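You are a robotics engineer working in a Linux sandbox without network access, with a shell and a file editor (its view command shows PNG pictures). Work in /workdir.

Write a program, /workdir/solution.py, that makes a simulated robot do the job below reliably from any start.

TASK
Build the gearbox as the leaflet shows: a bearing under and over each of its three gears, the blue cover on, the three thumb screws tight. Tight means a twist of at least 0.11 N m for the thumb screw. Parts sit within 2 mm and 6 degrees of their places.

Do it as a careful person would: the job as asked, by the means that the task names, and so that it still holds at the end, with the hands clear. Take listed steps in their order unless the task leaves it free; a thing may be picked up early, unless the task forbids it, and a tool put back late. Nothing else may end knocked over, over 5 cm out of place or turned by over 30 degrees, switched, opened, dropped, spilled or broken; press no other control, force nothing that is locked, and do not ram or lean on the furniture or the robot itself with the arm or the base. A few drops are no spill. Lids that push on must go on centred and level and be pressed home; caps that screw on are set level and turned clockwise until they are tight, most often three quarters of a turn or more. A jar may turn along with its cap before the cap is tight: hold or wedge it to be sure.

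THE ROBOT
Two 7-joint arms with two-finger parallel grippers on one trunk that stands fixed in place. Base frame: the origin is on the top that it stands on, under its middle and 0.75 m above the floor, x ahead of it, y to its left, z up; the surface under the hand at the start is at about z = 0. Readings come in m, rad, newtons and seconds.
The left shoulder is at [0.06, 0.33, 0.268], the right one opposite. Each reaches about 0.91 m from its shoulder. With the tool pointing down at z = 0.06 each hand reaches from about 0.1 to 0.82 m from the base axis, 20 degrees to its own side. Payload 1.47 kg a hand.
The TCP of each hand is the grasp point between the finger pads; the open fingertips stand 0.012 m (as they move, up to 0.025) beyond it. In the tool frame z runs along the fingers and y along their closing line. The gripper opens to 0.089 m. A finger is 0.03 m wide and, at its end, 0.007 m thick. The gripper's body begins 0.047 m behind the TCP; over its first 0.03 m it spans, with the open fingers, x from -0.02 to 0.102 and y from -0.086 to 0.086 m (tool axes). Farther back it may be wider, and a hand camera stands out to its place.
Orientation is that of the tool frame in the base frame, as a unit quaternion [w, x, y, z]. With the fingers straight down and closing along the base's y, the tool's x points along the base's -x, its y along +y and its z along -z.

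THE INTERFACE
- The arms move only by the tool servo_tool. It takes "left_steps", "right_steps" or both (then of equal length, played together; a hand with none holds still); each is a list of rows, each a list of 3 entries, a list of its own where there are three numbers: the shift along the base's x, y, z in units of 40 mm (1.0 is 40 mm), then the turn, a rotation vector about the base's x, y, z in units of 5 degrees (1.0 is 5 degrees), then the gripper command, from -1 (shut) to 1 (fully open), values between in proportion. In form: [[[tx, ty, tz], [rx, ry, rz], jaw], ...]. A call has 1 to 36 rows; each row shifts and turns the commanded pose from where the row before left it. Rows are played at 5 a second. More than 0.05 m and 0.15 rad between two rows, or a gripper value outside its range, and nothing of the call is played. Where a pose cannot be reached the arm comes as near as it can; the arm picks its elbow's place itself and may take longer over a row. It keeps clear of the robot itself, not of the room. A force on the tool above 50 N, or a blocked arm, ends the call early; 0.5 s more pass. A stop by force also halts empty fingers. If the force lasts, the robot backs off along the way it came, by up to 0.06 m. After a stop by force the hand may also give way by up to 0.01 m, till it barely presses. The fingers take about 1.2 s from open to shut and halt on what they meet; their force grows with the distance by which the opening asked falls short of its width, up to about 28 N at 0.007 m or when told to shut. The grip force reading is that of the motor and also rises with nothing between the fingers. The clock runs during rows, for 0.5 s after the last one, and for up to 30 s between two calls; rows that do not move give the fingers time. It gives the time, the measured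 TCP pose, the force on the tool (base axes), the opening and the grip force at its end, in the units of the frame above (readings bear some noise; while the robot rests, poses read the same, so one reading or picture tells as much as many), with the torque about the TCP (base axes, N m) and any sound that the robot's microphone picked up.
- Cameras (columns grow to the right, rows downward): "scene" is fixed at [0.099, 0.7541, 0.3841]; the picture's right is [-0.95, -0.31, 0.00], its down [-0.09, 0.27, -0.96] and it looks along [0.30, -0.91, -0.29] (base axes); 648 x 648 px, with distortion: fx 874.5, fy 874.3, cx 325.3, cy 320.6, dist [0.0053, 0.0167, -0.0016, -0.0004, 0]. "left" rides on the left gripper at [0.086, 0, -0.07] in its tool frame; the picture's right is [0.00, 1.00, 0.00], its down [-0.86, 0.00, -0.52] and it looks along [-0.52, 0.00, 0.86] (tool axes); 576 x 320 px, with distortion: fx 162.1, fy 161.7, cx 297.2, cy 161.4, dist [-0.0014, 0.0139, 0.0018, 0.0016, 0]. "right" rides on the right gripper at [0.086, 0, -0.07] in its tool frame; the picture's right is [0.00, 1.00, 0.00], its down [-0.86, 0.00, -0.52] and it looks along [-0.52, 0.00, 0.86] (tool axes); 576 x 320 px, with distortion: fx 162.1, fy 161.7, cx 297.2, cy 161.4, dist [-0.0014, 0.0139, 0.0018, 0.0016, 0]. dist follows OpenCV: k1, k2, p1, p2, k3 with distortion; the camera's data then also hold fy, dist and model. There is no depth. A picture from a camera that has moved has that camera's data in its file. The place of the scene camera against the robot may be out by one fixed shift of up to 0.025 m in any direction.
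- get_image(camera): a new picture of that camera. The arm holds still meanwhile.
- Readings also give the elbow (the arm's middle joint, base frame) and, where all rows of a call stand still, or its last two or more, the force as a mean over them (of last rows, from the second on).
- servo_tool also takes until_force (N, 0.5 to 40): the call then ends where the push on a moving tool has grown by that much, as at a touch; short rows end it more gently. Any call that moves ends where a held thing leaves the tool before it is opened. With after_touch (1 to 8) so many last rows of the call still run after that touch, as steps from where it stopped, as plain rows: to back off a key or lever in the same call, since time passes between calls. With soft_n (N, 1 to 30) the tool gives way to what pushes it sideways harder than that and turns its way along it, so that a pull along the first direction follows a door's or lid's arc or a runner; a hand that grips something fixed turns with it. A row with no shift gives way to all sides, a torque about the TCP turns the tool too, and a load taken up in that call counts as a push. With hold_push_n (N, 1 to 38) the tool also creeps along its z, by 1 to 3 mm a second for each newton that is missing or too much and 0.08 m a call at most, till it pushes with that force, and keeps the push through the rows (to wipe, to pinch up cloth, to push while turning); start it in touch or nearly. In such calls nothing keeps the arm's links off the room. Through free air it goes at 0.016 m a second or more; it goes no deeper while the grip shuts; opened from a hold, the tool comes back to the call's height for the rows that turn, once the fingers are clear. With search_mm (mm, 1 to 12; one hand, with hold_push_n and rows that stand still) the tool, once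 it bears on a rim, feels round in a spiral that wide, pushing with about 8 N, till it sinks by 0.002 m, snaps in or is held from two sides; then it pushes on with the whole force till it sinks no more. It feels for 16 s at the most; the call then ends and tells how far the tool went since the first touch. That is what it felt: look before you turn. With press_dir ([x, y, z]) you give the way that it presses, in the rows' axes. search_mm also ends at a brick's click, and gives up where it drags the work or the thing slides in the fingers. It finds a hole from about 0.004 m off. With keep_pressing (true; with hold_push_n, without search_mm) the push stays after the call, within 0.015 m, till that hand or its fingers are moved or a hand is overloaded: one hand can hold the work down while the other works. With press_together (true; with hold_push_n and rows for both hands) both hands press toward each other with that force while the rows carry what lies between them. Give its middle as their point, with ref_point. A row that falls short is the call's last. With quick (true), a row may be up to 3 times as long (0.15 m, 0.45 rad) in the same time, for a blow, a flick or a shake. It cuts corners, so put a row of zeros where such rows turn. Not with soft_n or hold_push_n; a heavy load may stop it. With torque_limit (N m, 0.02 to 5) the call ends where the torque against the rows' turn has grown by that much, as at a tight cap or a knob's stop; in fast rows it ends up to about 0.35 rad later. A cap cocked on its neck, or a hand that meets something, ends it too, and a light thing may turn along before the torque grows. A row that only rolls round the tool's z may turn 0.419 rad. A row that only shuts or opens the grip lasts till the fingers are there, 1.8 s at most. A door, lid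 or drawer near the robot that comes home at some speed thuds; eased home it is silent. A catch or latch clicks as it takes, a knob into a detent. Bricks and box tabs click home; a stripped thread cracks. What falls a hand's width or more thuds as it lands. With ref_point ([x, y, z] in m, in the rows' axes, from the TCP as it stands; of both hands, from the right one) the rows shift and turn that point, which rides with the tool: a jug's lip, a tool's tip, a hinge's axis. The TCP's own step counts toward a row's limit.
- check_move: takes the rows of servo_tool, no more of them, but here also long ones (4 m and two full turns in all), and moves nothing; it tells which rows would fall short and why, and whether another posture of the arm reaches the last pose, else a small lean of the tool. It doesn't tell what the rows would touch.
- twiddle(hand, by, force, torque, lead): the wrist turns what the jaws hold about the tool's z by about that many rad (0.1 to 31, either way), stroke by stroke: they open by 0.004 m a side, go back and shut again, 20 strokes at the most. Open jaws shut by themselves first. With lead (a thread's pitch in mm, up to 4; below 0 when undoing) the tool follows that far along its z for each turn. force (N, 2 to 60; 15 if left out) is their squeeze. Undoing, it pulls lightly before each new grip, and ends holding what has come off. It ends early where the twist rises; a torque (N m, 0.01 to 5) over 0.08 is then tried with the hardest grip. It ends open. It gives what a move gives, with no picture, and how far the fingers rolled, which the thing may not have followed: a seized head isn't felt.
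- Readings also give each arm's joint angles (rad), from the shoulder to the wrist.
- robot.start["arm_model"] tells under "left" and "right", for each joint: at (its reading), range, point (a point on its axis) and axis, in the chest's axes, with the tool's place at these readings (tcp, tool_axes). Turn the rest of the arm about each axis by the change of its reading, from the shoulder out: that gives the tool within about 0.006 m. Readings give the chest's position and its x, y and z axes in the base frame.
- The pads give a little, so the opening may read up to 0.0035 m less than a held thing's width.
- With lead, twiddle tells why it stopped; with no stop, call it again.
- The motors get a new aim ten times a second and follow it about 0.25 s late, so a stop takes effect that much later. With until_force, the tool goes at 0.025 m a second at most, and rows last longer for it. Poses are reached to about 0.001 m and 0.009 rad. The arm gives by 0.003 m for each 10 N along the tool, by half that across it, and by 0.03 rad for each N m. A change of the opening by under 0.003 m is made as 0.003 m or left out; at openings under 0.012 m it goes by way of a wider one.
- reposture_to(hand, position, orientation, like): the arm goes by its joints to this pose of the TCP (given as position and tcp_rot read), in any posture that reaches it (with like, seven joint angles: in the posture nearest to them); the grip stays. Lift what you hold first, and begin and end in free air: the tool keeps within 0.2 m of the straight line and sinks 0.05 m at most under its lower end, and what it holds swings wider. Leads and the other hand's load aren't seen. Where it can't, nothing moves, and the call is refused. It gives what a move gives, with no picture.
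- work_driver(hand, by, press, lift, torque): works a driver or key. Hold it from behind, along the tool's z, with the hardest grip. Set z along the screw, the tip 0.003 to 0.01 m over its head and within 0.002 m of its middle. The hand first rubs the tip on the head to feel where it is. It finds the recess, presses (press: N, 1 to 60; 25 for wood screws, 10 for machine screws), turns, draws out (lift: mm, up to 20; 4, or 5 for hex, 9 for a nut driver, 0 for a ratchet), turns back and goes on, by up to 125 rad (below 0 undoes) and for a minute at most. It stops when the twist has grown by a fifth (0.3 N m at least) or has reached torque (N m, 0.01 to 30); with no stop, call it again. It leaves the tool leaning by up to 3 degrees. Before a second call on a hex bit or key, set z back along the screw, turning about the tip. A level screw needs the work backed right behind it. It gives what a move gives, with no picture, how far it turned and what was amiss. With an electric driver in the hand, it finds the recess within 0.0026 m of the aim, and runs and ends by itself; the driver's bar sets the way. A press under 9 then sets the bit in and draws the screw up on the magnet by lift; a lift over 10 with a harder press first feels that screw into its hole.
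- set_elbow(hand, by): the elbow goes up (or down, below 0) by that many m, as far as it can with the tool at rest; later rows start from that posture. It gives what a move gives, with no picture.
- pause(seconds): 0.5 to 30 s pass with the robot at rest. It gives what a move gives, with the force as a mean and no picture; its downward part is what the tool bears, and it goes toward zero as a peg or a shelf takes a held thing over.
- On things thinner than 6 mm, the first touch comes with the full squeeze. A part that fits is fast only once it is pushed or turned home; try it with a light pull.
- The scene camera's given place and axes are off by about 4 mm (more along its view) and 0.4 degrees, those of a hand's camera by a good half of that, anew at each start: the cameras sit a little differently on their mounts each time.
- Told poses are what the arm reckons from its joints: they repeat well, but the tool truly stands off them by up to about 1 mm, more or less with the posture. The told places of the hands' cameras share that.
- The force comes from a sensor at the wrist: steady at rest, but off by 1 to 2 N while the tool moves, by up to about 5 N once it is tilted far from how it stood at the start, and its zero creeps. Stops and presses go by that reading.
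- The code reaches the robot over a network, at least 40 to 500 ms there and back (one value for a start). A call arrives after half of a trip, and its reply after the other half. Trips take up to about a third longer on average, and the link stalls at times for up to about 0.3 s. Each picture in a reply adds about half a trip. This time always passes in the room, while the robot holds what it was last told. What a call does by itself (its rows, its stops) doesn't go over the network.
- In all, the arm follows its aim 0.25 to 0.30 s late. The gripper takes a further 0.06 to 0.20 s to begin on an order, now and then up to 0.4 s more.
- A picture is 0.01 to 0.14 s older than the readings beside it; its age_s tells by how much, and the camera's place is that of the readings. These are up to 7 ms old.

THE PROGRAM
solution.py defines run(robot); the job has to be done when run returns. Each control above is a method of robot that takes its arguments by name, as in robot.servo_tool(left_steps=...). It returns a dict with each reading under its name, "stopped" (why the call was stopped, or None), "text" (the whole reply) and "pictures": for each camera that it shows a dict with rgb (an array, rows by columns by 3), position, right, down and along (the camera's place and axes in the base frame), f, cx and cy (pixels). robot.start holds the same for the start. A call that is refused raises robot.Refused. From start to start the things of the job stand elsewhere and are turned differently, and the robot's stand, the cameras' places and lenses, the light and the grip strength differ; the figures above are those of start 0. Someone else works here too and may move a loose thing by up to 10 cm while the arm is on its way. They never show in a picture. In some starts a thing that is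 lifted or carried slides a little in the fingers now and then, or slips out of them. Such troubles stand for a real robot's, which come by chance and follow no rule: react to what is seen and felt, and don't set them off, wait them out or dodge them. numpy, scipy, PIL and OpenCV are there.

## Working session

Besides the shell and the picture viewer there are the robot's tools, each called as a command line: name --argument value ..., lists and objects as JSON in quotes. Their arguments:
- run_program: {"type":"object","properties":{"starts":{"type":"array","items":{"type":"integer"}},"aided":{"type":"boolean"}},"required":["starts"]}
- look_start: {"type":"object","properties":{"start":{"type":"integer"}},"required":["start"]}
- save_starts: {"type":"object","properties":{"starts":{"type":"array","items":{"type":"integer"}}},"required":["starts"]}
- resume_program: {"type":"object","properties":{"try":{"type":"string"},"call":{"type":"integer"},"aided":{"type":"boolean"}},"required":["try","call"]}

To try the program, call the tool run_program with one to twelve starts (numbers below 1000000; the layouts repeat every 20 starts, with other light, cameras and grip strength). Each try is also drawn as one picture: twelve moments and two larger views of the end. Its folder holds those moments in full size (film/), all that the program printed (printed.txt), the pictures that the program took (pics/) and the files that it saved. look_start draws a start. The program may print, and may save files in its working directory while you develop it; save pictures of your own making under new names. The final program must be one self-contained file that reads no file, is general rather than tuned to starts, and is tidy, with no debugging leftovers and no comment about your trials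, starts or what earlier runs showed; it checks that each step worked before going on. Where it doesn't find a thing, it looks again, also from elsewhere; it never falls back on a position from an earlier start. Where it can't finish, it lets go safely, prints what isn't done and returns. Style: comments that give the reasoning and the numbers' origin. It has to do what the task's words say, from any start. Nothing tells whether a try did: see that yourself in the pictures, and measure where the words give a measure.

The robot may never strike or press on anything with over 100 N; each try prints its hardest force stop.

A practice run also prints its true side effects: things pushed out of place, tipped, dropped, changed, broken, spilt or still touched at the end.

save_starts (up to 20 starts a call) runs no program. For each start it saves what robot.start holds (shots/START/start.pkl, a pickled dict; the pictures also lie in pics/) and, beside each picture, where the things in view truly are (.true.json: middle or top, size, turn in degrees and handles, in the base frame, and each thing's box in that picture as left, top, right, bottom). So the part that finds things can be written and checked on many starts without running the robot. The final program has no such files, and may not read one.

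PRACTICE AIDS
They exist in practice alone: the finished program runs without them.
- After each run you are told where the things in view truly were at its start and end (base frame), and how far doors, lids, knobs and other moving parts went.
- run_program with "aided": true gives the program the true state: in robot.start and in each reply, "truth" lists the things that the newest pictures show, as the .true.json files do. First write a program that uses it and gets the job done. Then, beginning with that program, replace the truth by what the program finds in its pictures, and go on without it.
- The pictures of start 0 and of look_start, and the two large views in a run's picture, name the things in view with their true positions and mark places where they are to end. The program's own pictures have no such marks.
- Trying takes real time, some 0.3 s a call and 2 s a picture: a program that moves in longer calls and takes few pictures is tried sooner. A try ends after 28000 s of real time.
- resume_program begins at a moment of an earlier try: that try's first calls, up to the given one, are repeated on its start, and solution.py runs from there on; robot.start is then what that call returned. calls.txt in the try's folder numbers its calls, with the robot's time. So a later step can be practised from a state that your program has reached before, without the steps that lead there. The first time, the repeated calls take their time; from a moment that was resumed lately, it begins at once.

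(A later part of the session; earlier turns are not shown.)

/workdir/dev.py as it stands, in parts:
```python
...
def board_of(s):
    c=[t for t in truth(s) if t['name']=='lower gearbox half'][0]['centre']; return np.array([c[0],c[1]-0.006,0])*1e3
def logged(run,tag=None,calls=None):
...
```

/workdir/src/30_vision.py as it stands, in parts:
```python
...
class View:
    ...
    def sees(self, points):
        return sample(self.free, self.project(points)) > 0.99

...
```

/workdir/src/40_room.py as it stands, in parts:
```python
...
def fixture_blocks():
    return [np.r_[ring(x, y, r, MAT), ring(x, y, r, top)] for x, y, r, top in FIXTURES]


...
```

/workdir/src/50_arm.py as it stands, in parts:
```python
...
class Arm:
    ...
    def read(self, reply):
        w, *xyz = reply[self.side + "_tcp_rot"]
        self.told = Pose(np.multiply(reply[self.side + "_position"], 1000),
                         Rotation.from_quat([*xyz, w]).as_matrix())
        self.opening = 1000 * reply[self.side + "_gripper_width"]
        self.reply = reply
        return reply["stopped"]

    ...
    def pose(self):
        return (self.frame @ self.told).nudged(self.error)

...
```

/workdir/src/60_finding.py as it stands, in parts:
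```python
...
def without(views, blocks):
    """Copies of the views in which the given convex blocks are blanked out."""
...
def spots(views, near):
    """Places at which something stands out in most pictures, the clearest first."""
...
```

```bash
cd /workdir && cat src/60_finding.py src/65_grips.py
```

```text
# ---------------------------------------------------------------------- finding the parts

def without(views, blocks):
    """Copies of the views in which the given convex blocks are blanked out."""
    copies = [copy.copy(view) for view in views]
    for view in copies:
        view.free = view.free.copy()
        for block in blocks:
            view.hide(block, 1)
    return copies


def nearest_views(views, point, count):
    showing = [view for view in views if view.sees(point + 10 * np.r_[np.eye(3), -np.eye(3)]).mean() > 0.4]
    return sorted(showing, key=lambda view: np.linalg.norm(view.pose.p - point))[:count]


def table_cells(height):
    """The bench top between the robot and the leaflet in 2 mm cells, `height` above it."""
    cells = np.stack(np.broadcast_arrays(np.arange(-300.0, 158, 2)[:, None], np.arange(-470.0, 420, 2), 0), -1)
    cells[..., 2] = ground(cells) + height
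    return cells


def consensus(views, maps, cells):
    """For each cell the lower median of the maps' values, over the near views that show it."""
    values = []
    for view, image in zip(views, maps):
        uv = view.project(cells)
        shown = (sample(view.free, uv) > 0.99) & (np.linalg.norm(cells - view.pose.p, axis=-1) < 340)
        values.append(np.where(shown, sample(image, uv), np.inf))
    values = np.sort(values, 0)
    count = np.isfinite(values).sum(0)
    return np.where(count > 1, np.take_along_axis(values, np.maximum(count - 1, 0)[None] // 2, 0)[0], 0)


def corners(view):
    """High where edges run in several directions, as on a part; low on grain and on long edges."""
    gx, gy = (g * view.free[..., None] for g in view.slopes)
    xx, yy, xy = (cv2.GaussianBlur(np.mean(m, 2), (0, 0), 3.5) for m in (gx * gx, gy * gy, gx * gy))
    return np.sqrt(np.maximum((xx + yy) / 2 - np.hypot((xx - yy) / 2, xy), 0))


def spots(views, near):
    """Places at which something stands out in most pictures, the clearest first."""
    cells = table_cells(8)
    strength = cv2.GaussianBlur(consensus(views, map(corners, views), cells).astype(np.float32), (0, 0), 1.5)
    peaks = (strength == ndimage.maximum_filter(strength, 11)) & (strength > 0.012)
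    if near is not None:
        peaks &= np.linalg.norm(cells[..., :2] - near[:2], axis=-1) < 170
    return cells[peaks][np.argsort(-strength[peaks])]


def leanings(tilts):
    """Rotations that tip the z axis by each of the tilts, toward bearings about 15 degrees apart."""
    return np.array([turn(on_circle(heading), tilt) for tilt in tilts
                     for heading in np.linspace(0, 360, max(1, round(24 * np.sin(np.radians(tilt)))), endpoint=False)])


def search(shape, spot, turns, views, relief, span, keep, step=2.0):
    """Rests the shape in each turn at each place near the spot; gives the best few poses."""
    ticks = np.arange(-span, span + 0.1, step)
    places = np.array([(spot[0] + x, spot[1] + y, 0) for x in ticks for y in ticks if np.hypot(x, y) <= span + 1])
    skin = (shape.skin[::len(shape.skin) // 80 + 1] - shape.middle) @ turns.transpose(0, 2, 1)
    middles = places - Z * relief.headroom(places[:, None] + skin[:, None], 0)[..., None]
    centred = middles[:, len(places) // 2]
    total, count = 0, 30
    for view in views:
        # So near the spot, moving the shape only shifts its outline in the picture.
        _, uv, along, seen = view.outline(shape, centred - turns @ shape.middle, turns)
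        x, y = np.moveaxis(unit(along) * seen[..., None], -1, 0)
        shown = np.argsort(~seen, 1, kind="stable")[:, :seen.sum(1).max(), None]
        weights = np.take_along_axis(np.stack([y * y - x * x, -2 * x * y], -1), shown, 1).astype(np.float32)
        shifts = view.project(middles) - view.project(centred)[:, None]
        probes = np.take_along_axis(uv, shown, 1).astype(np.float32)[:, None] + shifts.astype(np.float32)[:, :, None]
        edges = sample(view.soft_edges * view.free[..., None], probes)
        total = total + (edges.reshape(*edges.shape[:2], -1) @ weights.reshape(len(turns), -1, 1))[..., 0]
        count = count + seen.sum(1, keepdims=True)
    score = total / count
    best = score.argmax(1)
    return [Pose(middles[i, best[i]] - turns[i] @ shape.middle, turns[i]) for i in np.argsort(-score.max(1))[:keep]]


def refine(shape, pose, views):
    """Fits the pose freely.  If the part then stands or lies flat on the ground, its height and
    tilt are known exactly, and the rest is fitted again with that."""
    pose = fit(shape, pose, views, 1.5, 4)
    tilt, floor = angle_between(pose.axis, Z), ground(pose(shape.middle))
    rest = 90 * round(tilt / 90)
    flat = pose @ Pose(shape.middle)
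    flat.R = turn(unit(np.cross(Z, pose.axis)), rest - tilt) @ flat.R
    flat = flat @ Pose(-shape.middle)
    sunk = floor - flat(shape.skin)[:, 2].min()
    if abs(rest - tilt) < 8 and abs(sunk) < 3:
        flat = fit(shape, flat.moved(Z * sunk), views, (1.5, 1.5, 0), (0, 0, 4))
        if agreement(shape, flat, views) > 0.88 * agreement(shape, pose, views):
            pose = flat
    return Thing(shape, pose, agreement(shape, pose, views))


def locate(shape, spot, turns, views, relief, span):
    """The best pose of a shape near a spot: a coarse search, a fine one, and a fit."""
    found = []
    for rough in search(shape, spot, turns, views, relief, span, 4):
        nearby = rough.R @ np.array([turn(X, a) @ turn(Y, b) for a in (-6, 0, 6) for b in (-6, 0, 6)])
        found += search(shape, rough(shape.middle), nearby, views, relief, 4, 1, 1.0)
    return max((refine(shape, pose, views) for pose in found), key=lambda thing: thing.score)


def find_cover(views, relief):
    """The cover is the one large blue thing; its long axis leaves two ways round to try."""
    cells = table_cells(COVER_TOP)
    blue = [(np.minimum(v.tone[..., 2] - v.tone[..., 0] - 0.2, v.tone[..., 2] - v.tone[..., 1]) > 0.12).astype(np.float32)
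            for v in views]
    labels, count = ndimage.label(consensus(views, blue, cells) > 0.5)
    sizes = np.bincount(labels.ravel(), minlength=2)[1:]
    if sizes.max() < 500:  # a third of its top
        return None
    patch = cells[labels == 1 + sizes.argmax()]
    spot = patch.mean(0)
    heading = bearing_of(np.linalg.svd(patch[:, :2] - spot[:2], full_matrices=False)[2][0])
    spins = turn(Z, heading + np.add.outer((-90, 90), (-8, -4, 0, 4, 8)).ravel())
    near = nearest_views(views, spot, 6)
    turns = (leanings((0, 10, 20, 30))[:, None] @ spins).reshape(-1, 3, 3)
    return locate(COVER, spot, turns, near, relief, 10)


ANY_TURN = leanings((0, 20, 40, 70, 90, 110, 140, 160, 180))
RECOGNISED = 0.42  # parts score 0.5 to 0.8, and the best chance likenesses about 0.35


def recognise(views, wanted, known, near=None):
    """Finds the wanted shapes (a list, with repeats) among what is not known already."""
    wanted, found = list(wanted), []

    def take(thing):
        if thing and thing.shape in wanted and thing.score > RECOGNISED and all(
                np.linalg.norm(thing.middle - other.middle) > 9 for other in known + found):
            wanted.remove(thing.shape)
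            found.append(thing)

    for shape, posts in ((SMALL_BEARING, SMALL_POSTS), (LARGE_BEARING, LARGE_POSTS)):
        for post in posts if shape in wanted else ():
            close = nearest_views(views, np.array([*post, POST_TOP]), 5)
            pose = fit(shape, Pose((*post, POST_TOP)), close, (0.5, 0.5, 0), 0)
            take(Thing(shape, pose, agreement(shape, pose, close)))
    if COVER in wanted:
        take(find_cover(views, Relief(known + found)))
    relief, clear = Relief(known + found), without(views, fixture_blocks() + blocks_of(known + found))
    guesses = []
    for spot in spots(clear, near)[:24] if set(wanted) - {COVER} else ():
        close = nearest_views(clear, spot, 6)
        if len(close) > 1:
            guesses += [locate(shape, spot, ANY_TURN, close, relief, 8 + shape.radius // 3 + shape.length // 8)
                        for shape in dict.fromkeys(wanted) if shape is not COVER]
    for guess in sorted(guesses, key=lambda thing: -thing.score):
        # What a better guess has explained no longer counts for this one.
        close = without(nearest_views(clear, guess.middle, 6), blocks_of(found))
        if np.mean([view.sees(guess.pose(guess.shape.skin)) for view in close] or 0) > 0.4:
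            take(guess)
    return found

# ---------------------------------------------------------------------------------- grips

class Grip:
    """A way to hold a part: across `width`, with the point `at` of the part lying `aside` from the
    pads' middle and `depth` above their ends, and the hand pitched against the part's axis."""

    def __init__(self, width, at, depth, aside=0.0, pitch=0.0, cost=0.0):
        self.width, self.at, self.pitch, self.cost = width, np.array(at, float), pitch, cost
        self.in_hand = Pose((aside, 0, fingertip(width) - depth), turn(Y, pitch) @ HAND_DOWN)

    def tool(self, pose, spin):
        """The hand's pose on a part at `pose`; at spin 0 it closes along the part's y."""
        return pose @ Pose(self.at, turn(Z, spin)) @ self.in_hand.inverse()

    def opening(self, gap):
        return max(self.width + 2 * gap, 14.0)  # below 12 mm the gripper opens wide first


# The stretches by which each part can be taken: width between the pads, from, to.  The pads
# close on a gear's pitch circle.
BANDS = {SMALL_BEARING: [(19, 0, 7)], LARGE_BEARING: [(24, 0, 7)], IDLER_GEAR: [(27, 0, 10)],
         IDLER_SHAFT: [(9.6, 12, 24)], DIFF_GEAR: [(14.6, 17, 33), (49, 7, 17)],
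         TOP_SHAFT: [(9.6, 17, 29), (6.4, 29, 44), (19, 7, 17)], SCREW: [(16, 26, 36)]}


@functools.lru_cache(None)
def any_grips(shape, pitches):
    """Grips at these pitches, down to the pads' corners, that get a firm hold of a stretch."""
    grips = []
    for (width, low, high), pitch, aside, depth in itertools.product(
            BANDS[shape], pitches, (-10, -7, 0, 7, 10), (2.5, 4, 5.5, 8)):
        grip = Grip(width, Z * (low + high) / 2, depth, aside, pitch)
        tool = grip.tool(Pose(), 0)
        line = tool.inverse()(Z * np.arange(low, high, 0.25)[:, None])
        held = 0.25 * np.sum((abs(line[:, 0]) < 14.2) & (line[:, 2] < fingertip(width) - 0.8))
        if held > 4.5 and not shape.contains(tool(hand_points(round(width + 4))[0]), 0.8):
            grip.cost = 3 - 0.3 * min(held, 10) - 0.05 * depth
            grips.append(grip)
    return grips


def level_spin(pose):
    """The spin at which the fingers close along a level line."""
    return bearing_of(pose.R[2, :2]) if angle_between(pose.axis, Z) % 180 > 1 else -bearing_of(pose.R[:, 0])


def approach(tool):
    """Downward, as far as that keeps the pads in their planes."""
    return unit(-Z + tool.R[:, 1] * tool.R[2, 1])


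def hand_room(tool, opening, relief):
    """How well a hand fits among the things about it: 0 (not), 1 (just) or 2 (with ease)."""
    fingers, rest = (tool(points) - approach(tool) * np.reshape((0, 10, 20), (-1, 1, 1))
                     for points in hand_points(round(opening)))
    if relief.headroom(fingers, 1).min() < 0.9 or relief.headroom(rest, 5).min() < 4:
        return 0
    return 1 + (relief.headroom(fingers, 4).min() > 0.9 and relief.headroom(rest, 12).min() > 10)


def strain(arm, tool):
    """How far a pose is from those that suit the arm: 0 if it is easy, 10 or more if out of reach."""
    wrist = tool(-Z * 247)  # the wrist's bend lies 247 mm behind the TCP
    reach = np.linalg.norm((wrist - arm.frame(arm.foot))[:2])
    twist = abs(wrap(lean_and_yaw(tool.R)[1] - arm.azimuth(wrist) - 180))
    return (max(0, 280 - reach) / 28) ** 2 + (max(0, reach - 560) / 65) ** 2 + (max(0, twist - 110) / 22) ** 2
```

```bash
cd /workdir && cat src/70_bench.py src/80_handling.py src/90_job.py
```

```text
# ------------------------------------------------------------------------------ the bench

NARROW = 14.0  # an opening at which the fingers hide little of the picture
# Stations from which each camera, 200 mm up, sees a strip 200 by 400 mm: a far lane on the arm's
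# own side, and a lane near the robot on the other side, where this arm need not fold up.
SURVEY = ([(380, y, 130, 90) for y in (420, 335, 250, 165, 80, -5)]
          + [(190, y, 130, 90) for y in (40, -40, -120, -200, -280)])
KIT = ([SMALL_BEARING] * 4 + [LARGE_BEARING] * 2 + [SCREW] * 3
       + [IDLER_SHAFT, DIFF_GEAR, TOP_SHAFT, IDLER_GEAR, COVER])


class Bench:
    """The two arms, and what they have seen of the things before them."""

    def __init__(self, robot):
        self.robot = robot
        self.arms = [Arm(robot, "right"), Arm(robot, "left")]
        self.busy = None
        self.housing = Thing(LOWER_HALF, Pose())
        self.loose, self.built = [], []

    def things(self, but=None):
        return [thing for thing in [self.housing] + self.built + self.loose if thing is not but]

    def relief(self, but=None):
        return Relief(self.things(but))

    def use(self, arm):
        """Only one hand is over the board at a time."""
        if self.busy not in (None, arm):
            self.park(self.busy)
        self.busy = arm
        return arm

    def park(self, arm):
        if arm.pose.p[2] < 150:
            arm.shift(Z * (150 - arm.pose.p[2]), 30.0)
        arm.travel(arm.station(*PARKED), self.relief())

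    def find_board(self):
        """Finds the green rectangle from high above; its far side is the one toward the leaflet."""
        arm, other = self.arms
        other.play(other.sweep(other.pose, other.station(*PARKED))[1:], NARROW)
        self.busy = arm
        plane = np.stack(np.broadcast_arrays(np.arange(0, 800, 2.0)[:, None], np.arange(-600, 600, 2.0), MAT), -1)
        green = np.zeros(plane.shape[:2], np.uint8)
        for station in ((370, 0, 300, 180), (300, 120, 320, 180), (440, -120, 320, 180), (400, 0, 400, 120)):
            goal = arm.station(*station)
            arm.play(arm.sweep(arm.pose, goal)[1:] + [goal], NARROW)
            view = arm.snap()
            green |= sample(greenish(view.rgb) * view.free, view.project(plane)) > 0.5
            labels, count = ndimage.label(cv2.morphologyEx(green, cv2.MORPH_OPEN, np.ones((7, 7))))
            if count:
                largest = labels == 1 + np.argmax(np.bincount(labels.ravel())[1:])
                corners = cv2.boxPoints(cv2.minAreaRect(plane[largest][:, :2].astype(np.float32)))
                short, long = sorted((corners[1] - corners[0], corners[2] - corners[1]), key=np.linalg.norm)
                if np.all(abs(np.linalg.norm([short, long], axis=1) - 2 * BOARD_HALF) < 16):
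                    board = Pose((*corners.mean(0), 0), turn(Z, bearing_of(short * np.sign(short[0]))))
                    arm.frame = other.frame = board.inverse()
                    return
        raise Stuck("the parts board was not found")

    def calibrate(self, arm):
        """Finds where the camera sits on the hand.  Turning the wrist shows its offset to the
        side; touching the rim of the large pocket shows its offset along the fingers."""
        self.use(arm)
        above = np.array([*DIFF_SEAT, 100.0])
        errors, axes, views = [], [], []
        for wrist in (45, 135, 225, 315)[::-arm.sign]:
            arm.travel(Pose(above, upright_hand(arm.azimuth(above) + wrist)), self.relief(), 19.0)
            view = arm.look(rough=True)
            if view.registered:
                errors.append(arm.error), axes.append(np.kron(np.eye(2), arm.pose.R)), views.append(view)
        if len(views) < 3:
            raise Stuck("the %s camera does not make out the mat's grid" % arm.side)
        J = np.vstack([np.hstack([np.eye(6), a[:, [0, 1, 3, 4]]]) for a in axes])
        common, offset = np.split(np.linalg.lstsq(J, np.concatenate(errors), rcond=None)[0], [6])
        arm.refit_mount(np.insert(offset, [2, 4], (-common[2], 0)))
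        true = arm.pose
        arm.frame = (arm.frame @ arm.told).nudged(common * (1, 1, 0, 0, 0, 1)) @ arm.told.inverse()
        arm.error = true.step_from(arm.frame @ arm.told)
        self.housing.pose = fit(LOWER_HALF, self.housing.pose, views, (1.5, 1.5, 0), (0, 0, 1.5))
        if agreement(LOWER_HALF, self.housing.pose, views) < RECOGNISED:
            raise Stuck("the lower half is not between its pegs")

        touching = self.housing.pose((*DIFF_SEAT, POCKET_RIM + fingertip(19.0)))
        arm.travel(Pose(touching + Z * 7, upright_hand(90 * arm.sign)), self.relief())
        arm.look()
        arm.settle(Pose(touching + Z * 5, upright_hand(90 * arm.sign)), 0.7)
        if not arm.feel_down(10):
            raise Stuck("the %s hand did not feel the lower half" % arm.side)
        arm.refit_mount(np.array([0, 0, touching[2] - arm.pose.p[2], 0, 0, 0]))
        arm.shift(Z * 60, 20.0)

    def missing(self):
        wanted = list(KIT)
        for thing in self.built + self.loose:
            wanted.remove(thing.shape)
        return wanted

    def survey_views(self, arm, offset=(0, 0, 0, 0)):
        self.use(arm)
        views = []
        for station in SURVEY:
            arm.travel(arm.station(*np.add(station, offset)), self.relief(), NARROW)
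            views.append(arm.look())
        return views

    def prepare(self):
        self.find_board()
        views = []
        for arm in self.arms:
            self.calibrate(arm)
            views += self.survey_views(arm)
        self.loose = recognise(views, KIT, self.things())

    def handiest(self, point):
        """The arm for work at a point; the one at work already, unless the other suits better."""
        return min(self.arms, key=lambda arm: (arm is not self.busy) + strain(
            arm, Pose(point, upright_hand(arm.azimuth(point) + 180))))

    def close_views(self, point, count, height=95.0, spread=70.0, opening=70.0):
        """Pictures of a point from several sides, from above and between the open fingers."""
        arm, relief, views = self.use(self.handiest(point)), self.relief(), []
        options = []
        for wrist, rise in itertools.product(range(30, 331, 15), (0, 25, 60)):
            yaw = arm.azimuth(point) + wrist
            tool = Pose(point * (1, 1, 0) + on_circle(yaw) * (15 - rise / 2) + Z * (height + rise), upright_hand(yaw))
            if relief.headroom(tool(np.concatenate(hand_points(round(opening)))), TRAVEL_GAP) > TRAVEL_GAP / 2:
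                options.append((strain(arm, tool) + rise / 15, wrist, tool))
        chosen, now = [], arm.polar(arm.pose)[6]
        while options and len(chosen) < count:
            chosen.append(min(options, key=lambda o: o[0] + abs(o[1] - now) / 100))
            options = [o for o in options if abs(o[1] - chosen[-1][1]) >= spread]
        chosen.sort(key=lambda o: o[1])
        for _, _, tool in chosen[::1 if chosen and abs(chosen[0][1] - now) < abs(chosen[-1][1] - now) else -1]:
            arm.travel(tool, relief, opening)
            views.append(arm.look())
        return views

    def look_for(self, shape, near=None):
        """Searches round the place where a thing was lost, and then all over the bench."""
        for offset in (None, (0, 0, 0, 0), (35, 40, -15, 25), (-25, -30, 40, -25)):
            if offset is not None:
                views = [v for arm in sorted(self.arms, key=lambda a: a is not self.busy)
                         for v in self.survey_views(arm, offset)]
            elif near is not None:
                views = self.close_views(near, 6, 150.0, 45.0, NARROW)
            else:
                continue
            self.loose += recognise(views, self.missing(), self.things(), None if offset else near)
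            if any(thing.shape is shape for thing in self.loose):
                return
        raise Stuck("no %s is to be found" % shape.name)

    def examine(self, thing):
        """Measures a loose thing from close by; forgets it if it is not there any more."""
        views = self.close_views(thing.middle, 3, max(80.0, thing.middle[2] + 55))
        others = self.things(thing)
        views = without(views, [b for b in blocks_of(others) if np.linalg.norm(b.mean(0) - thing.middle) < 110])
        if on_post(thing):
            pose = fit(thing.shape, thing.pose, views, (0.7, 0.7, 0), 0)
            seen = Thing(thing.shape, pose, agreement(thing.shape, pose, views))
        else:
            seen = refine(thing.shape, thing.pose, views)
            if seen.score < RECOGNISED + 0.1 and thing.shape is not COVER:
                again = locate(thing.shape, thing.middle, ANY_TURN, views, Relief(others), 14)
                seen = max(seen, again, key=lambda t: t.score)
        thing.pose, thing.score = seen.pose, seen.score
        if seen.score < RECOGNISED:
            self.loose.remove(thing)
        return seen.score >= RECOGNISED

    def find(self, shape, near=None):
        """A loose part of this shape, freshly measured."""
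        for _ in range(6):
            if not any(thing.shape is shape for thing in self.loose):
                self.look_for(shape, near)
            thing = min((t for t in self.loose if t.shape is shape),
                        key=lambda t: np.linalg.norm(t.middle) - 500 * (not on_post(t)))
            if self.examine(thing):
                return thing
            near = thing.middle
        raise Stuck("the %s is never where it was seen" % shape.name)


def on_post(thing):
    return thing.shape in (SMALL_BEARING, LARGE_BEARING) and any(
        np.linalg.norm(thing.pose.p - (*post, POST_TOP)) < 2 for post in SMALL_POSTS + LARGE_POSTS)

# ------------------------------------------------------------------------------- handling

class Plan:
    """One arm's way to take a thing and to bring it to its goal."""

    def __init__(self, arm, grip, opening, pick, place):
        self.arm, self.grip, self.opening, self.pick, self.place = arm, grip, opening, pick, place


def hover(tool, opening, top):
    """The pose backed off from `tool` until the fingers are above the height `top`."""
    lowest = tool(hand_points(round(opening))[0])[:, 2].min()
    return tool.moved(approach(tool) * max(top - lowest, 0) / approach(tool)[2])


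def plan_move(bench, thing, grips, spins, placings):
    """The easiest way to take `thing` with one of the grips and to bring it to one of the
    hand poses that placings(grip) offers, each with its cost; None if there is none."""
    relief, options = bench.relief(thing), []
    for grip in grips:
        picks = []
        for spin in spins:
            tool = grip.tool(thing.pose, spin)
            if tool.R[2, 2] < -0.3:
                for gap in (5.0, 2.5):
                    room = hand_room(tool, grip.opening(gap), relief)
                    if room:
                        lean = angle_between(tool.axis, -Z)
                        picks.append((4 - 2 * room + 2 * (gap < 5) + (lean / 40) ** 2, grip.opening(gap), tool))
                        break
        places = placings(grip) if picks else []
        for arm in bench.arms if places else ():
            ends = [(cost + strain(arm, tool), arm.polar(tool)[6], tool) for cost, tool in places]
            for cost, opening, pick in picks:
                cost += grip.cost + strain(arm, pick) + (arm is not bench.busy)
                wrist = arm.polar(pick)[6]
                ranked = sorted(((cost + c + abs(w - wrist) / 150, tool) for c, w, tool in ends), key=lambda o: o[0])
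                options += [(c, Plan(arm, grip, opening, pick, tool)) for c, tool in ranked[:3]]
    top, failed = thing.pose(thing.shape.skin)[:, 2].max(), []
    for cost, plan in sorted(options, key=lambda o: o[0]):
        if len(failed) == 14 or cost > 30:
            break
        if any(f.arm is plan.arm and np.trace(f.pick.R.T @ plan.pick.R) > 2.9
               and np.trace(f.place.R.T @ plan.place.R) > 2.7 for f in failed):
            continue
        arm, above = bench.use(plan.arm), hover(plan.pick, plan.opening, top + 8)
        load = Thing(thing.shape, plan.pick.inverse() @ thing.pose)
        if arm.can_follow(arm.route(arm.pose, above, relief, plan.opening, None) + [plan.pick]
                          + arm.route(plan.pick, plan.place, relief, plan.opening, load)):
            return plan
        failed.append(plan)
    return None


def centred(grip, pose):
    """What a part's pose in the hand becomes as the pads close on it and square it up."""
    if abs(pose.R[1, 0]) > 0.99:  # the cover's handle has flat sides
        square = swing(pose.R[:, 0], Y * np.sign(pose.R[1, 0]))
    else:
        square = swing(pose.axis, pose.axis * (1, 0, 1))
    return Pose(pose(grip.at) * (1, 0, 1), square @ pose.R) @ Pose(-grip.at)


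def take(bench, thing, plan):
    """Picks a thing up; it is then the arm's load."""
    arm, shape = plan.arm, thing.shape
    above = hover(plan.pick, plan.opening, thing.pose(shape.skin)[:, 2].max() + 8)
    if not arm.travel(above, bench.relief(), plan.opening):
        raise Setback("the hand did not get to the %s" % shape.name)
    view = arm.look()
    still = fit(shape, thing.pose, [view], (1, 1, 0), 0)
    trace("take", shape.name, still.p - thing.pose.p, agreement(shape, still, [view]), thing.score)
    if agreement(shape, still, [view]) < 0.5 * thing.score or np.linalg.norm(still.p - thing.pose.p) > 2.5:
        raise Setback("the %s has moved" % shape.name)
    arm.settle(above, 0.5)
    way = plan.pick.p - above.p
    short = Pose(plan.pick.p - unit(way) * 2, plan.pick.R)
    if arm.play(straight(arm.pose, short, 2.5), until_force=5):
        arm.shift(above.p - arm.pose.p)
        raise Setback("the fingers met something beside the %s" % shape.name)
    arm.settle(plan.pick)
    arm.set_opening(0)
    trace("gripped", arm.opening, arm.pose.step_from(plan.pick)[:3], arm.reply[arm.side + "_force"])
    if not -2.0 < arm.opening - plan.grip.width < 2.5:
        arm.set_opening(max(plan.opening, arm.opening + 4))
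        arm.shift(-way)
        raise Setback("the fingers did not close on the %s as they should" % shape.name)
    bench.loose.remove(thing)
    arm.load = Thing(shape, centred(plan.grip, arm.pose.inverse() @ thing.pose))
    arm.shift(Z * 12, 3.0)


def check_load(arm, grip, view):
    """Makes sure that the part is still in the fingers, and measures how it sits there."""
    shape, tool = arm.load.shape, arm.pose
    if arm.opening < grip.width - 2.5:
        raise Setback("the %s slipped out" % shape.name)
    expected = tool @ arm.load.pose
    seen = fit(shape, expected, [view], (1.0, 0.2, 0.7), (0.3, 1.5, 0.5), tool.R)
    trace("load", shape.name, (tool.inverse() @ seen).step_from(arm.load.pose) * (1, 1, 1, 57, 57, 57),
          agreement(shape, expected, [view]), agreement(shape, seen, [view]))


def let_go(arm, grip, top):
    """Opens the fingers a little and draws them up clear of the height `top`."""
    arm.set_opening(grip.opening(2.5))
    arm.load = None
    arm.shift(hover(arm.pose, arm.opening, top + 10).p - arm.pose.p, 5.0)


def feel_home(arm, goal, engaged):
    """Lowers the load onto its seat, the hand to `goal`; they first meet `engaged` mm higher."""
    down = (-Z @ arm.frame.R).tolist()

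    def left():
        trace("  feel", arm.pose.p - goal.p, arm.reply[arm.side + "_force"], arm.opening)
        return arm.pose.p[2] - goal.p[2]

    arm.settle(goal.moved(Z * (engaged + 2.5)), 0.25)
    for force in (0, 5, 8):
        if left() < 1.0:
            break
        if force:
            arm.play([arm.pose] * 2, hold_push_n=force, press_dir=down, **({"search_mm": 3} if force > 5 else {}))
        if left() > 1.0:
            arm.feel_down(left() + 1.5)
    return left()

# -------------------------------------------------------------------------------- the job

class Step:
    """A part, its place in the lower half, how far above it the two first meet, and its grip."""

    def __init__(self, what, shape, seat, height, engaged, grip, spins=(90, -90)):
        self.what, self.shape, self.engaged, self.grip, self.spins = what, shape, engaged, grip, spins
        self.place = Pose((*seat, height))


def by_top(width, top, depth, aside=0.0):
    return Grip(width, Z * top, depth, aside)


GEARS, UPPER = FLOOR + 7, FLOOR + 17  # bearings are 7 mm high, gears 10 mm
STEPS = [
    Step("the top shaft's lower bearing", SMALL_BEARING, TOP_SEAT, FLOOR, 4, by_top(19, 7, 3.5, -6), (-90,)),
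    Step("the idler's lower bearing", SMALL_BEARING, IDLER_SEAT, FLOOR, 4, by_top(19, 7, 3.5)),
    Step("the differential's lower bearing", LARGE_BEARING, DIFF_SEAT, FLOOR, 4, by_top(24, 7, 3.5)),
    Step("the idler shaft", IDLER_SHAFT, IDLER_SEAT, FLOOR, 7, by_top(9.6, 24, 12)),
    Step("the differential gear", DIFF_GEAR, DIFF_SEAT, FLOOR, 7, by_top(14.6, 33, 13)),
    Step("the top shaft", TOP_SHAFT, TOP_SEAT, FLOOR, 7, by_top(9.6, 29, 9.5)),
    Step("the idler gear", IDLER_GEAR, IDLER_SEAT, GEARS, 17, by_top(27, 10, 5.5)),
    Step("the idler's upper bearing", SMALL_BEARING, IDLER_SEAT, UPPER, 7, by_top(19, 7, 5)),
    Step("the top shaft's upper bearing", SMALL_BEARING, TOP_SEAT, UPPER, 27, by_top(19, 7, 5)),
    Step("the differential's upper bearing", LARGE_BEARING, DIFF_SEAT, UPPER, 16, by_top(24, 7, 5)),
    Step("the cover", COVER, (0, 0), WALL_RIM, 20, Grip(14, (0, 1.2, 32), 11.5)),
]


def fit_part(bench, step):
    thing = bench.find(step.shape)
    grip = step.grip
    if step.shape is not COVER and thing.pose.axis[2] < 0 and step.shape in (SMALL_BEARING, LARGE_BEARING, IDLER_GEAR, IDLER_SHAFT):
        thing.pose = thing.pose @ Pose(2 * step.shape.middle, HAND_DOWN)
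    trace("found", step.what, thing.middle, thing.pose.axis, thing.score)
    seat = bench.housing.pose @ step.place
    for spins in ([(s,) for s in step.spins] if step.shape is COVER else [level_spin(thing.pose) + np.arange(0, 360, 15)]):
        plan = plan_move(bench, thing, [grip], spins, lambda g: [(0, g.tool(seat, s)) for s in (spins if step.shape is COVER else step.spins)])
        if plan:
            break
    else:
        raise Stuck("no plan")
    arm = plan.arm
    trace("plan", arm.side, lean_and_yaw(plan.pick.R), lean_and_yaw(plan.place.R)[1], plan.opening)
    take(bench, thing, plan)
    arm.travel(plan.place.moved(Z * (step.engaged + 16)), bench.relief())
    view = arm.look()
    check_load(arm, grip, view)
    hidden = without([view], blocks_of(bench.built + [Thing(step.shape, arm.pose @ arm.load.pose)]))
    bench.housing.pose = fit(LOWER_HALF, bench.housing.pose, hidden, (0.5, 0.5, 0), (0, 0, 0.5))
    trace("housing", bench.housing.pose.p, bearing_of(bench.housing.pose.R[:, 0]), agreement(LOWER_HALF, bench.housing.pose, hidden))
    seat = bench.housing.pose @ step.place
    held = plan.place @ arm.load.pose
    if step.shape is not COVER:
        seat = Pose(seat.p, swing(held.axis, Z) @ held.R)
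    goal = seat @ arm.load.pose.inverse()
    left = feel_home(arm, goal, step.engaged)
    let_go(arm, grip, seat(step.shape.skin)[:, 2].max() + left)
    bench.built.append(Thing(step.shape, seat))
    views = bench.close_views(seat(step.shape.middle), 2, 90.0)
    seen = fit(step.shape, seat, views, 1.2, 3)
    trace("seated", seen.step_from(seat) * (1, 1, 1, 57, 57, 57), agreement(step.shape, seat, views), agreement(step.shape, seen, views))
```

```bash
cd /workdir && cat build.sh wrap.py dev.py exp/parts.py mos.py
```

```text
#!/bin/bash
# build.sh [exp/file.py]  -> solution.py (with the dev wrapper if an experiment is named)
cd /workdir
if [ -n "$1" ]; then cat src/*.py wrap.py "$1" > solution.py; else cat src/*.py > solution.py; fi
python3 -c "import ast;ast.parse(open('solution.py').read())" && wc -l solution.py

# ======================= development wrapper (not part of the final program)
import pickle as _pk, time as _tm, traceback as _tb
np.set_printoptions(suppress=True, precision=2, linewidth=220)
LOG = dict(views=[], notes=[])
class _Robot:
    def __init__(s, r): s._r = r; s.start = r.start; s.Refused = r.Refused; s.n = 0; s.t = 0; s.wall = {}
    def __getattr__(s, name):
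        f = getattr(s._r, name)
        def call(**kw):
            t0 = _tm.time(); out = f(**kw); s.n += 1
            s.wall[name] = s.wall.get(name, 0) + _tm.time() - t0
            s.t = out.get('time', s.t)
            ex = [l for l in out['text'].split('\n') if not l.startswith(('left', 'right', 'chest', 'time'))] if name not in ('get_image', 'check_move') else []
            ex = [l.replace("the force on the tool changed by as much as was asked; the commanded pose now lies on the row's line, as far along as the tool got", 'TOUCH') for l in ex]
            if ex: print('   #%d %s:' % (s.n, name), ' | '.join(ex)[:330])
            return out
        return call
def say(*a): print('#%d t%.0f' % (ROBOT.n, ROBOT.t), *a)
_snap = Arm.snap
def _logged_snap(arm):
    v = _snap(arm); v.call = ROBOT.n; v.side = arm.side; v.opening = arm.opening; v.before = v.pose; v.mount = arm.mount
    LOG['views'].append(v); return v
Arm.snap = _logged_snap
def dump():
    out = [dict(call=v.call, side=v.side, opening=v.opening, p=v.pose.p, R=v.pose.R, p0=v.before.p, R0=v.before.R, mp=v.mount.p, mR=v.mount.R, reg=v.registered, tag=getattr(v, 'tag', ''),
                focal=v.focal, centre=v.centre, lens=v.lens, free=cv2.imencode('.png', (v.free * 255).astype(np.uint8))[1].tobytes()) for v in LOG['views']]
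    _pk.dump(dict(views=out, notes=LOG['notes']), open('log.pkl', 'wb'))
def wrapped(main):
    def run(robot):
        global ROBOT
        ROBOT = _Robot(robot); t0 = _tm.time()
        try: main(ROBOT)
        except Exception: _tb.print_exc(file=__import__('sys').stdout)
        finally:
            dump(); print('calls', ROBOT.n, 'sim', ROBOT.t, 'wall %.0f' % (_tm.time() - t0), 'cpu %.0f' % _tm.process_time(), {k: round(v) for k, v in ROBOT.wall.items()})
    return run
def trace(*a): say(*[round(float(x), 2) if isinstance(x, (float, np.floating)) else x for x in a])
_SH = {s.name: s for s in KIT + [LOWER_HALF]}
def _P(p): return (p.p, p.R)
def _T(t): return t and (t.shape.name, _P(t.pose), t.score)
def _U(t): return t and Thing(_SH[t[0]], Pose(*t[1]), t[2])
def checkpoint(b, k):
    LOG['notes'].append(dict(k=k, call=ROBOT.n + getattr(ROBOT, 'base', 0), busy=b.busy.side, housing=_T(b.housing), loose=[_T(t) for t in b.loose], built=[_T(t) for t in b.built],
        arms=[dict(frame=_P(a.frame), mount=_P(a.mount), foot=a.foot, error=a.error, asked=a.asked, load=_T(a.load), reply={k: v for k, v in a.reply.items() if k not in ('pictures', 'truth', 'arm_model')}) for a in b.arms]))
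    say('=== checkpoint', k, 'call', LOG['notes'][-1]['call'])
def restore(robot, run, k):
    c = [n for n in _pk.load(open('/workdir/runs/%s/log.pkl' % run, 'rb'))['notes'] if n['k'] == k][-1]
    robot.start = _pk.load(open('/workdir/shots/0/start.pkl', 'rb')); robot.base = c['call']
    b = Bench(robot); b.housing = _U(c['housing']); b.loose = [_U(t) for t in c['loose']]; b.built = [_U(t) for t in c['built']]
    for a, d in zip(b.arms, c['arms']):
        a.frame, a.mount, a.foot, a.error, a.asked, a.load = Pose(*d['frame']), Pose(*d['mount']), d['foot'], d['error'], d['asked'], _U(d['load']); a.read(d['reply'])
        if a.side == c['busy']: b.busy = a
    return b
import glob,pickle,json,time
import os
if os.path.exists("/workdir/view/a.png"): os.remove("/workdir/view/a.png")
for _f in sorted(glob.glob('/workdir/src/*.py')): exec(compile(open(_f).read(),_f,'exec'))
from mos import mosaic, up
np.set_printoptions(suppress=True,precision=2,linewidth=200)
def show(ims,cols,out='view/a.png'): mosaic([np.ascontiguousarray(i[...,::-1]) if i.ndim==3 else i for i in ims],cols,out)
def overlay(v,items,centre=None,half=38,s=4,gamma=0.8):
    c=v.project(centre if centre is not None else items[0][1](items[0][0].middle)); c0=np.round(c).astype(int)
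    im=up(cv2.getRectSubPix(v.rgb,(2*half+1,2*half+1),(float(c0[0]),float(c0[1]))),s)
    im=(255*(im/255.)**gamma).astype(np.uint8)
    for sh,pose in items:
        _,uv,_n,seen=v.outline(sh,pose.p[None],pose.R[None]); seen&=sample(v.free,uv)>0.99
        for q in uv[seen]:
            x,y=((q-c0+half+0.5)*s-0.5); cv2.circle(im,(int(round(x)),int(round(y))),1,(255,0,255),-1)
    return im
def oldviews(run,board=(350,-75,0)):
    out=[]
    for l in pickle.load(open(f'runs/{run}/log.pkl','rb')):
        if l['cam']=='scene': continue
        v=View(l['pic'],Pose(board).inverse()@told_camera(l['pic'])); v.free[185:]=0; v.register(False); v.tag=l['tag']; out.append(v)
    return out
def truth(s):
    T={}
    for c in ['scene','left','right']:
        for t in json.load(open(f'shots/{s%20}/pics/000_{c}.true.json'))['things']: T[(t['name'],tuple(t['centre']))]=t
    return list(T.values())
def board_of(s):
    c=[t for t in truth(s) if t['name']=='lower gearbox half'][0]['centre']; return np.array([c[0],c[1]-0.006,0])*1e3
def logged(run,tag=None,calls=None):
    out=[]; D=pickle.load(open(f'runs/{run}/log.pkl','rb'))['views']
    F=sorted([f for f in glob.glob(f"runs/{run}/pics/*.png") if '/000_' not in f],key=lambda f:int(os.path.basename(f).split('_')[0]))[-len(D):]
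    assert len(F)==len(D),(len(F),len(D))
    for d,f in zip(D,F):
        if tag and d['tag']!=tag: continue
        if calls is not None and d['call'] not in calls: continue
        v=View(dict(rgb=cv2.imread(f)[...,::-1].copy(),f=d['focal'][0],fy=d['focal'][1],cx=d['centre'][0],cy=d['centre'][1],dist=d['lens']),Pose(d['p'],d['R']))
        v.free=(cv2.imdecode(np.frombuffer(d['free'],np.uint8),0)/255).astype(np.float32)
        v.registered,v.call,v.side,v.opening,v.tag=d['reg'],d['call'],d['side'],d['opening'],d['tag']; v.before=Pose(d['p0'],d['R0']); v.mount=Pose(d['mp'],d['mR'])
        out.append(v)
    return out
def main(robot):
    b=Bench(robot); b.prepare()
    for t in b.loose: trace(t.shape.name,t.middle+b.arms[0].frame.inverse().p,t.pose.axis,t.score)
    for k,step in enumerate(STEPS):
        checkpoint(b,k); fit_part(b,step)
    checkpoint(b,len(STEPS))
run=wrapped(main)
import cv2,sys,numpy as np
def mosaic(ims,cols,out=None):
    h=max(i.shape[0] for i in ims); w=max(i.shape[1] for i in ims)
    rows=(len(ims)+cols-1)//cols
    M=np.zeros((rows*h,cols*w,3),np.uint8)
    for k,i in enumerate(ims):
        if i.ndim==2: i=np.dstack([i]*3)
        M[k//cols*h:k//cols*h+i.shape[0],k%cols*w:k%cols*w+i.shape[1]]=i
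    if out: cv2.imwrite(out,M)
    return M
def up(im,s): return cv2.resize(im,None,fx=s,fy=s,interpolation=cv2.INTER_CUBIC)
if __name__=='__main__':
    out,cols,s=sys.argv[1],int(sys.argv[2]),float(sys.argv[3])
    ims=[]
    for a in sys.argv[4:]:
        f,*c=a.split(':'); im=cv2.imread(f)
        if c:
            x0,y0,x1,y1=map(int,c[0].split(',')); im=im[y0:y1,x0:x1]
        ims.append(up(im,s))
    mosaic(ims,cols,out)
```

run_program --starts '[0,1]'

```text
start 0: the program ran to its end; ended at 126 s after 76 calls; force stops 0; side effects: none; picture: runs/010_start0/film.png
truly, at the start (base frame, m): large bearing middle [0.265, 0.055, 0.028], turned -90.0 degrees; large bearing middle [0.265, 0.115, 0.028], turned -90.0 degrees; small bearing middle [0.265, -0.2, 0.028], turned -90.0 degrees; small bearing middle [0.265, -0.25, 0.028], turned -90.0 degrees; small bearing middle [0.325, -0.2, 0.028], turned -90.0 degrees; small bearing middle [0.325, -0.25, 0.028], turned -90.0 degrees; differential gear middle [0.188, -0.126, 0.018], turned 156.0 degrees; idler shaft middle [0.446, 0.173, 0.028], turned 145.0 degrees; idler gear middle [0.176, 0.089, 0.005], turned -77.0 degrees; top shaft middle [0.258, 0.207, 0.022], turned -151.0 degrees; gearbox cover middle [0.423, -0.217, 0.032], turned -5.0 degrees; thumb screw middle [0.302, 0.134, 0.024], turned -113.0 degrees; thumb screw middle [0.461, 0.137, 0.024], turned -77.0 degrees; thumb screw middle [0.465, 0.049, 0.024], turned 23.0 degrees; lower gearbox half middle [0.35, -0.069, 0.023], turned -90.0 degrees; gearbox leaflet middle [0.617, -0.064, 0.133], turned -90.0 degrees
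truly, at the end (base frame, m): large bearing middle [0.265, 0.055, 0.028], turned -90.0 degrees; large bearing middle [0.265, 0.115, 0.028], turned -90.0 degrees; small bearing middle [0.265, -0.2, 0.028], turned -90.0 degrees; small bearing middle [0.265, -0.25, 0.028], turned -90.0 degrees; small bearing middle [0.325, -0.2, 0.028], turned -90.0 degrees; small bearing middle [0.325, -0.25, 0.028], turned -90.0 degrees; differential gear middle [0.188, -0.126, 0.018], turned 156.0 degrees; idler shaft middle [0.446, 0.173, 0.028], turned 145.0 degrees; idler gear middle [0.176, 0.089, 0.005], turned -77.0 degrees; top shaft middle [0.258, 0.207, 0.022], turned -151.0 degrees; gearbox cover middle [0.413, -0.189, 0.032], turned -5.0 degrees; thumb screw middle [0.302, 0.134, 0.024], turned -113.0 degrees; thumb screw middle [0.461, 0.137, 0.024], turned -77.0 degrees; thumb screw middle [0.465, 0.049, 0.024], turned 23.0 degrees; lower gearbox half middle [0.35, -0.069, 0.023], turned -90.0 degrees; gearbox parts board middle [0.35, -0.075, 0.015], turned -90.0 degrees
   #16 servo_tool: stopped in row 7 (right hand): TOUCH
   #53 servo_tool: stopped in row 9 (left hand): TOUCH
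#76 t126 small bearing [ 324.75 -199.5    27.5 ] [0. 0. 1.] 0.71
#76 t126 small bearing [ 264.75 -199.53   27.5 ] [0. 0. 1.] 0.73
#76 t126 small bearing [ 324.76 -249.53   27.5 ] [0. 0. 1.] 0.75
#76 t126 small bearing [ 264.76 -249.53   27.5 ] [0. 0. 1.] 0.75
#76 t126 large bearing [264.76  55.47  27.5 ] [0. 0. 1.] 0.8
#76 t126 large bearing [264.86 115.37  27.5 ] [0. 0. 1.] 0.79
#76 t126 cover [ 413.39 -188.3    33.5 ] [-0. -0.  1.] 0.78
#76 t126 differential gear [ 187.53 -125.68   17.42] [-0.36  0.    0.93] 0.86
#76 t126 idler gear [175.65  89.25   5.  ] [0. 0. 1.] 0.72
#76 t126 top shaft [257.83 207.36  21.8 ] [-0.  0.  1.] 0.71
#76 t126 thumb screw [460.96 137.91  24.  ] [-0.97 -0.22  0.  ] 0.55
#76 t126 thumb screw [465.59  50.34  23.96] [ 0.39 -0.92 -0.  ] 0.52
#76 t126 thumb screw [302.49 134.44  23.92] [-0.9   0.43  0.  ] 0.49
#76 t126 idler shaft [  75.53 -280.89    7.97] [-0.98  0.1  -0.16] 0.47
Traceback (most recent call last):
  File "solution.py", line 1357, in run
    try: main(ROBOT)
         ~~~~^^^^^^^
  File "solution.py", line 1383, in main
    checkpoint(b,k); fit_part(b,step)
    ~~~~~~~~~~^^^^^
  File "solution.py", line 1368, in checkpoint
    LOG['notes'].append(dict(k=k, call=ROBOT.n + getattr(ROBOT, 'base', 0), busy=b.busy.side, housing=_T(b.housing), loose=[_T(t) for t in b.loose], built=[_T(t) for t in b.built],
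                                       ~~~~~~~~^~~~~~~~~~~~~~~~~~~~~~~~~~~
TypeError: unsupported operand type(s) for +: 'int' and 'function'
calls 76 sim 126.1 wall 178 cpu 88 {'servo_tool': 72, 'get_image': 20}

start 1: the program ran to its end; ended at 115 s after 74 calls; force stops 0; side effects: none; picture: runs/010_start1/film.png
truly, at the start (base frame, m): large bearing middle [0.265, 0.205, 0.028], turned -90.0 degrees; large bearing middle [0.265, 0.265, 0.028], turned -90.0 degrees; small bearing middle [0.265, -0.05, 0.028], turned -90.0 degrees; small bearing middle [0.265, -0.1, 0.028], turned -90.0 degrees; small bearing middle [0.325, -0.05, 0.028], turned -90.0 degrees; small bearing middle [0.325, -0.1, 0.028], turned -90.0 degrees; differential gear middle [0.268, 0.328, 0.033], turned -26.0 degrees; idler shaft middle [0.217, 0.066, 0.028], turned -162.0 degrees; idler gear middle [0.218, 0.19, 0.021], turned -121.0 degrees; top shaft middle [0.351, 0.358, 0.022], turned -177.0 degrees; gearbox cover middle [0.422, -0.089, 0.032], turned -90.0 degrees; thumb screw middle [0.132, 0.257, 0.008], turned 55.0 degrees; thumb screw middle [0.452, 0.273, 0.024], turned 69.0 degrees; thumb screw middle [0.457, 0.195, 0.024], turned -135.0 degrees; lower gearbox half middle [0.35, 0.081, 0.023], turned -90.0 degrees; gearbox parts board middle [0.35, 0.075, 0.015], turned -90.0 degrees
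truly, at the end (base frame, m): large bearing middle [0.265, 0.205, 0.028], turned -90.0 degrees; large bearing middle [0.265, 0.265, 0.028], turned -90.0 degrees; small bearing middle [0.265, -0.1, 0.028], turned -90.0 degrees; small bearing middle [0.325, -0.05, 0.028], turned -90.0 degrees; small bearing middle [0.325, -0.1, 0.028], turned -90.0 degrees; differential gear middle [0.268, 0.328, 0.033], turned -26.0 degrees; idler shaft middle [0.217, 0.066, 0.028], turned -162.0 degrees; idler gear middle [0.218, 0.19, 0.021], turned -121.0 degrees; top shaft middle [0.351, 0.358, 0.022], turned -177.0 degrees; gearbox cover middle [0.422, -0.089, 0.032], turned -90.0 degrees; thumb screw middle [0.132, 0.257, 0.008], turned 55.0 degrees; thumb screw middle [0.453, 0.273, 0.024], turned -5.0 degrees; thumb screw middle [0.457, 0.195, 0.024], turned 153.0 degrees; lower gearbox half middle [0.35, 0.081, 0.023], turned -90.0 degrees; gearbox parts board middle [0.35, 0.075, 0.015], turned -90.0 degrees; copper grease tub middle [0.595, -0.535, 0.015], turned -100.0 degrees
   #15 servo_tool: stopped in row 9 (right hand): TOUCH
   #51 servo_tool: stopped in row 9 (left hand): TOUCH
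#74 t115 small bearing [325.03 -49.98  27.5 ] [0. 0. 1.] 0.78
#74 t115 small bearing [265.03 -49.97  27.5 ] [0. 0. 1.] 0.74
#74 t115 small bearing [325.02 -99.97  27.5 ] [0. 0. 1.] 0.76
#74 t115 small bearing [265.03 -99.97  27.5 ] [0. 0. 1.] 0.75
#74 t115 large bearing [264.87 205.12  27.5 ] [0. 0. 1.] 0.75
#74 t115 large bearing [265.02 265.03  27.5 ] [0. 0. 1.] 0.75
#74 t115 cover [421.93 -88.82  33.5 ] [-0.  0.  1.] 0.79
#74 t115 differential gear [268.16 328.13  32.35] [-0.  0.  1.] 0.89
#74 t115 idler gear [217.93 190.22  21.  ] [ 0. -0.  1.] 0.76
#74 t115 top shaft [350.97 357.87  21.8 ] [0. 0. 1.] 0.73
#74 t115 idler shaft [217.12  66.17  27.85] [ 0.  0. -1.] 0.66
#74 t115 thumb screw [131.32 257.2    7.94] [ 0.84 -0.54  0.  ] 0.51
#74 t115 thumb screw [454.1  273.72  24.  ] [-0.11 -0.99 -0.  ] 0.49
#74 t115 thumb screw [456.97 194.31  24.  ] [0.44 0.9  0.  ] 0.44
Traceback (most recent call last):
  File "solution.py", line 1357, in run
    try: main(ROBOT)
         ~~~~^^^^^^^
  File "solution.py", line 1383, in main
    checkpoint(b,k); fit_part(b,step)
    ~~~~~~~~~~^^^^^
  File "solution.py", line 1368, in checkpoint
    LOG['notes'].append(dict(k=k, call=ROBOT.n + getattr(ROBOT, 'base', 0), busy=b.busy.side, housing=_T(b.housing), loose=[_T(t) for t in b.loose], built=[_T(t) for t in b.built],
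                                       ~~~~~~~~^~~~~~~~~~~~~~~~~~~~~~~~~~~
TypeError: unsupported operand type(s) for +: 'int' and 'function'
calls 74 sim 115.2 wall 163 cpu 85 {'servo_tool': 61, 'get_image': 18}
```

```bash
cd /workdir && sed -i 's/s.n = 0; s.t = 0; s.wall = {}/s.n = 0; s.t = 0; s.wall = {}; s.base = 0/' wrap.py && ./build.sh exp/parts.py && cat > /tmp/a.py <<'E'
exec(open('/workdir/dev.py').read())
V=logged('010_start0')
print([(v.call,v.side,v.registered) for v in V])
S=[v for v in V if v.opening<16][1:]
print(len(S))
B=board_of(0)
p=np.array([446,173,28])-B
print(p,[ (v.call,v.sees(p),np.linalg.norm(v.pose.p-p).round()) for v in S])
sp=spots(without(S,fixture_blocks()),None)
print(len(sp)); print(sp[:40]+B)
E
python3 /tmp/a.py
```

```text
1385 solution.py
[(4, 'right', False), (6, 'right', True), (8, 'right', True), (10, 'right', True), (12, 'right', True), (14, 'right', True), (19, 'right', True), (21, 'right', True), (23, 'right', True), (25, 'right', True), (27, 'right', True), (29, 'right', True), (31, 'right', True), (33, 'right', True), (35, 'right', True), (37, 'right', True), (39, 'right', True), (43, 'left', True), (45, 'left', True), (47, 'left', True), (49, 'left', True), (51, 'left', True), (56, 'left', False), (58, 'left', False), (60, 'left', True), (62, 'left', True), (64, 'left', True), (66, 'left', True), (68, 'left', True), (70, 'left', True), (72, 'left', True), (74, 'left', True), (76, 'left', True)]
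22
[ 96. 248.  28.] [(19, np.False_, np.float64(541.0)), (21, np.False_, np.float64(461.0)), (23, np.False_, np.float64(384.0)), (25, np.False_, np.float64(313.0)), (27, np.False_, np.float64(250.0)), (29, np.False_, np.float64(202.0)), (31, np.False_, np.float64(333.0)), (33, np.False_, np.float64(312.0)), (35, np.False_, np.float64(309.0)), (37, np.True_, np.float64(327.0)), (39, np.True_, np.float64(362.0)), (56, np.False_, np.float64(246.0)), (58, np.False_, np.float64(200.0)), (60, np.True_, np.float64(184.0)), (62, np.True_, np.float64(206.0)), (64, np.True_, np.float64(256.0)), (66, np.False_, np.float64(319.0)), (68, np.True_, np.float64(378.0)), (70, np.True_, np.float64(429.0)), (72, np.False_, np.float64(487.0)), (74, np.False_, np.float64(551.0)), (76, np.False_, np.float64(620.0))]
120
[[ 262.  207.    8.]
 [ 350.  -11.   24.]
 [ 458. -195.   24.]
 [ 316. -105.   24.]
 [ 456. -161.   24.]
 [ 352. -183.   24.]
 [ 382. -105.   24.]
 [ 400. -181.   24.]
 [  88.  281.    8.]
 [ 448. -227.   24.]
 [ 180. -131.    8.]
 [ 176.   89.    8.]
 [ 294.  137.   24.]
 [ 202. -149.    8.]
 [ 468.   43.   24.]
 [ 454.  133.   24.]
 [ 180. -105.    8.]
 [ 200. -105.    8.]
 [ 202. -187.    8.]
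 [ 464.  189.    8.]
 [ 116.  325.    8.]
 [ 478.  141.   24.]
 [ 344.  -99.   24.]
 [ 482.  177.   24.]
 [ 480. -327.   24.]
 [ 206.  185.    8.]
 [ 480. -215.   24.]
 [ 116. -331.    8.]
 [ 494. -337.    8.]
 [  88. -281.    8.]
 [ 464.  257.    8.]
 [ 206. -333.    8.]
 [ 218. -331.   24.]
 [ 340.  -37.   24.]
 [ 460.   65.   24.]
 [ 352.  -57.   24.]
 [ 212.   81.   24.]
 [ 254. -239.   24.]
 [ 256. -187.   24.]
 [ 338. -259.   24.]]
```

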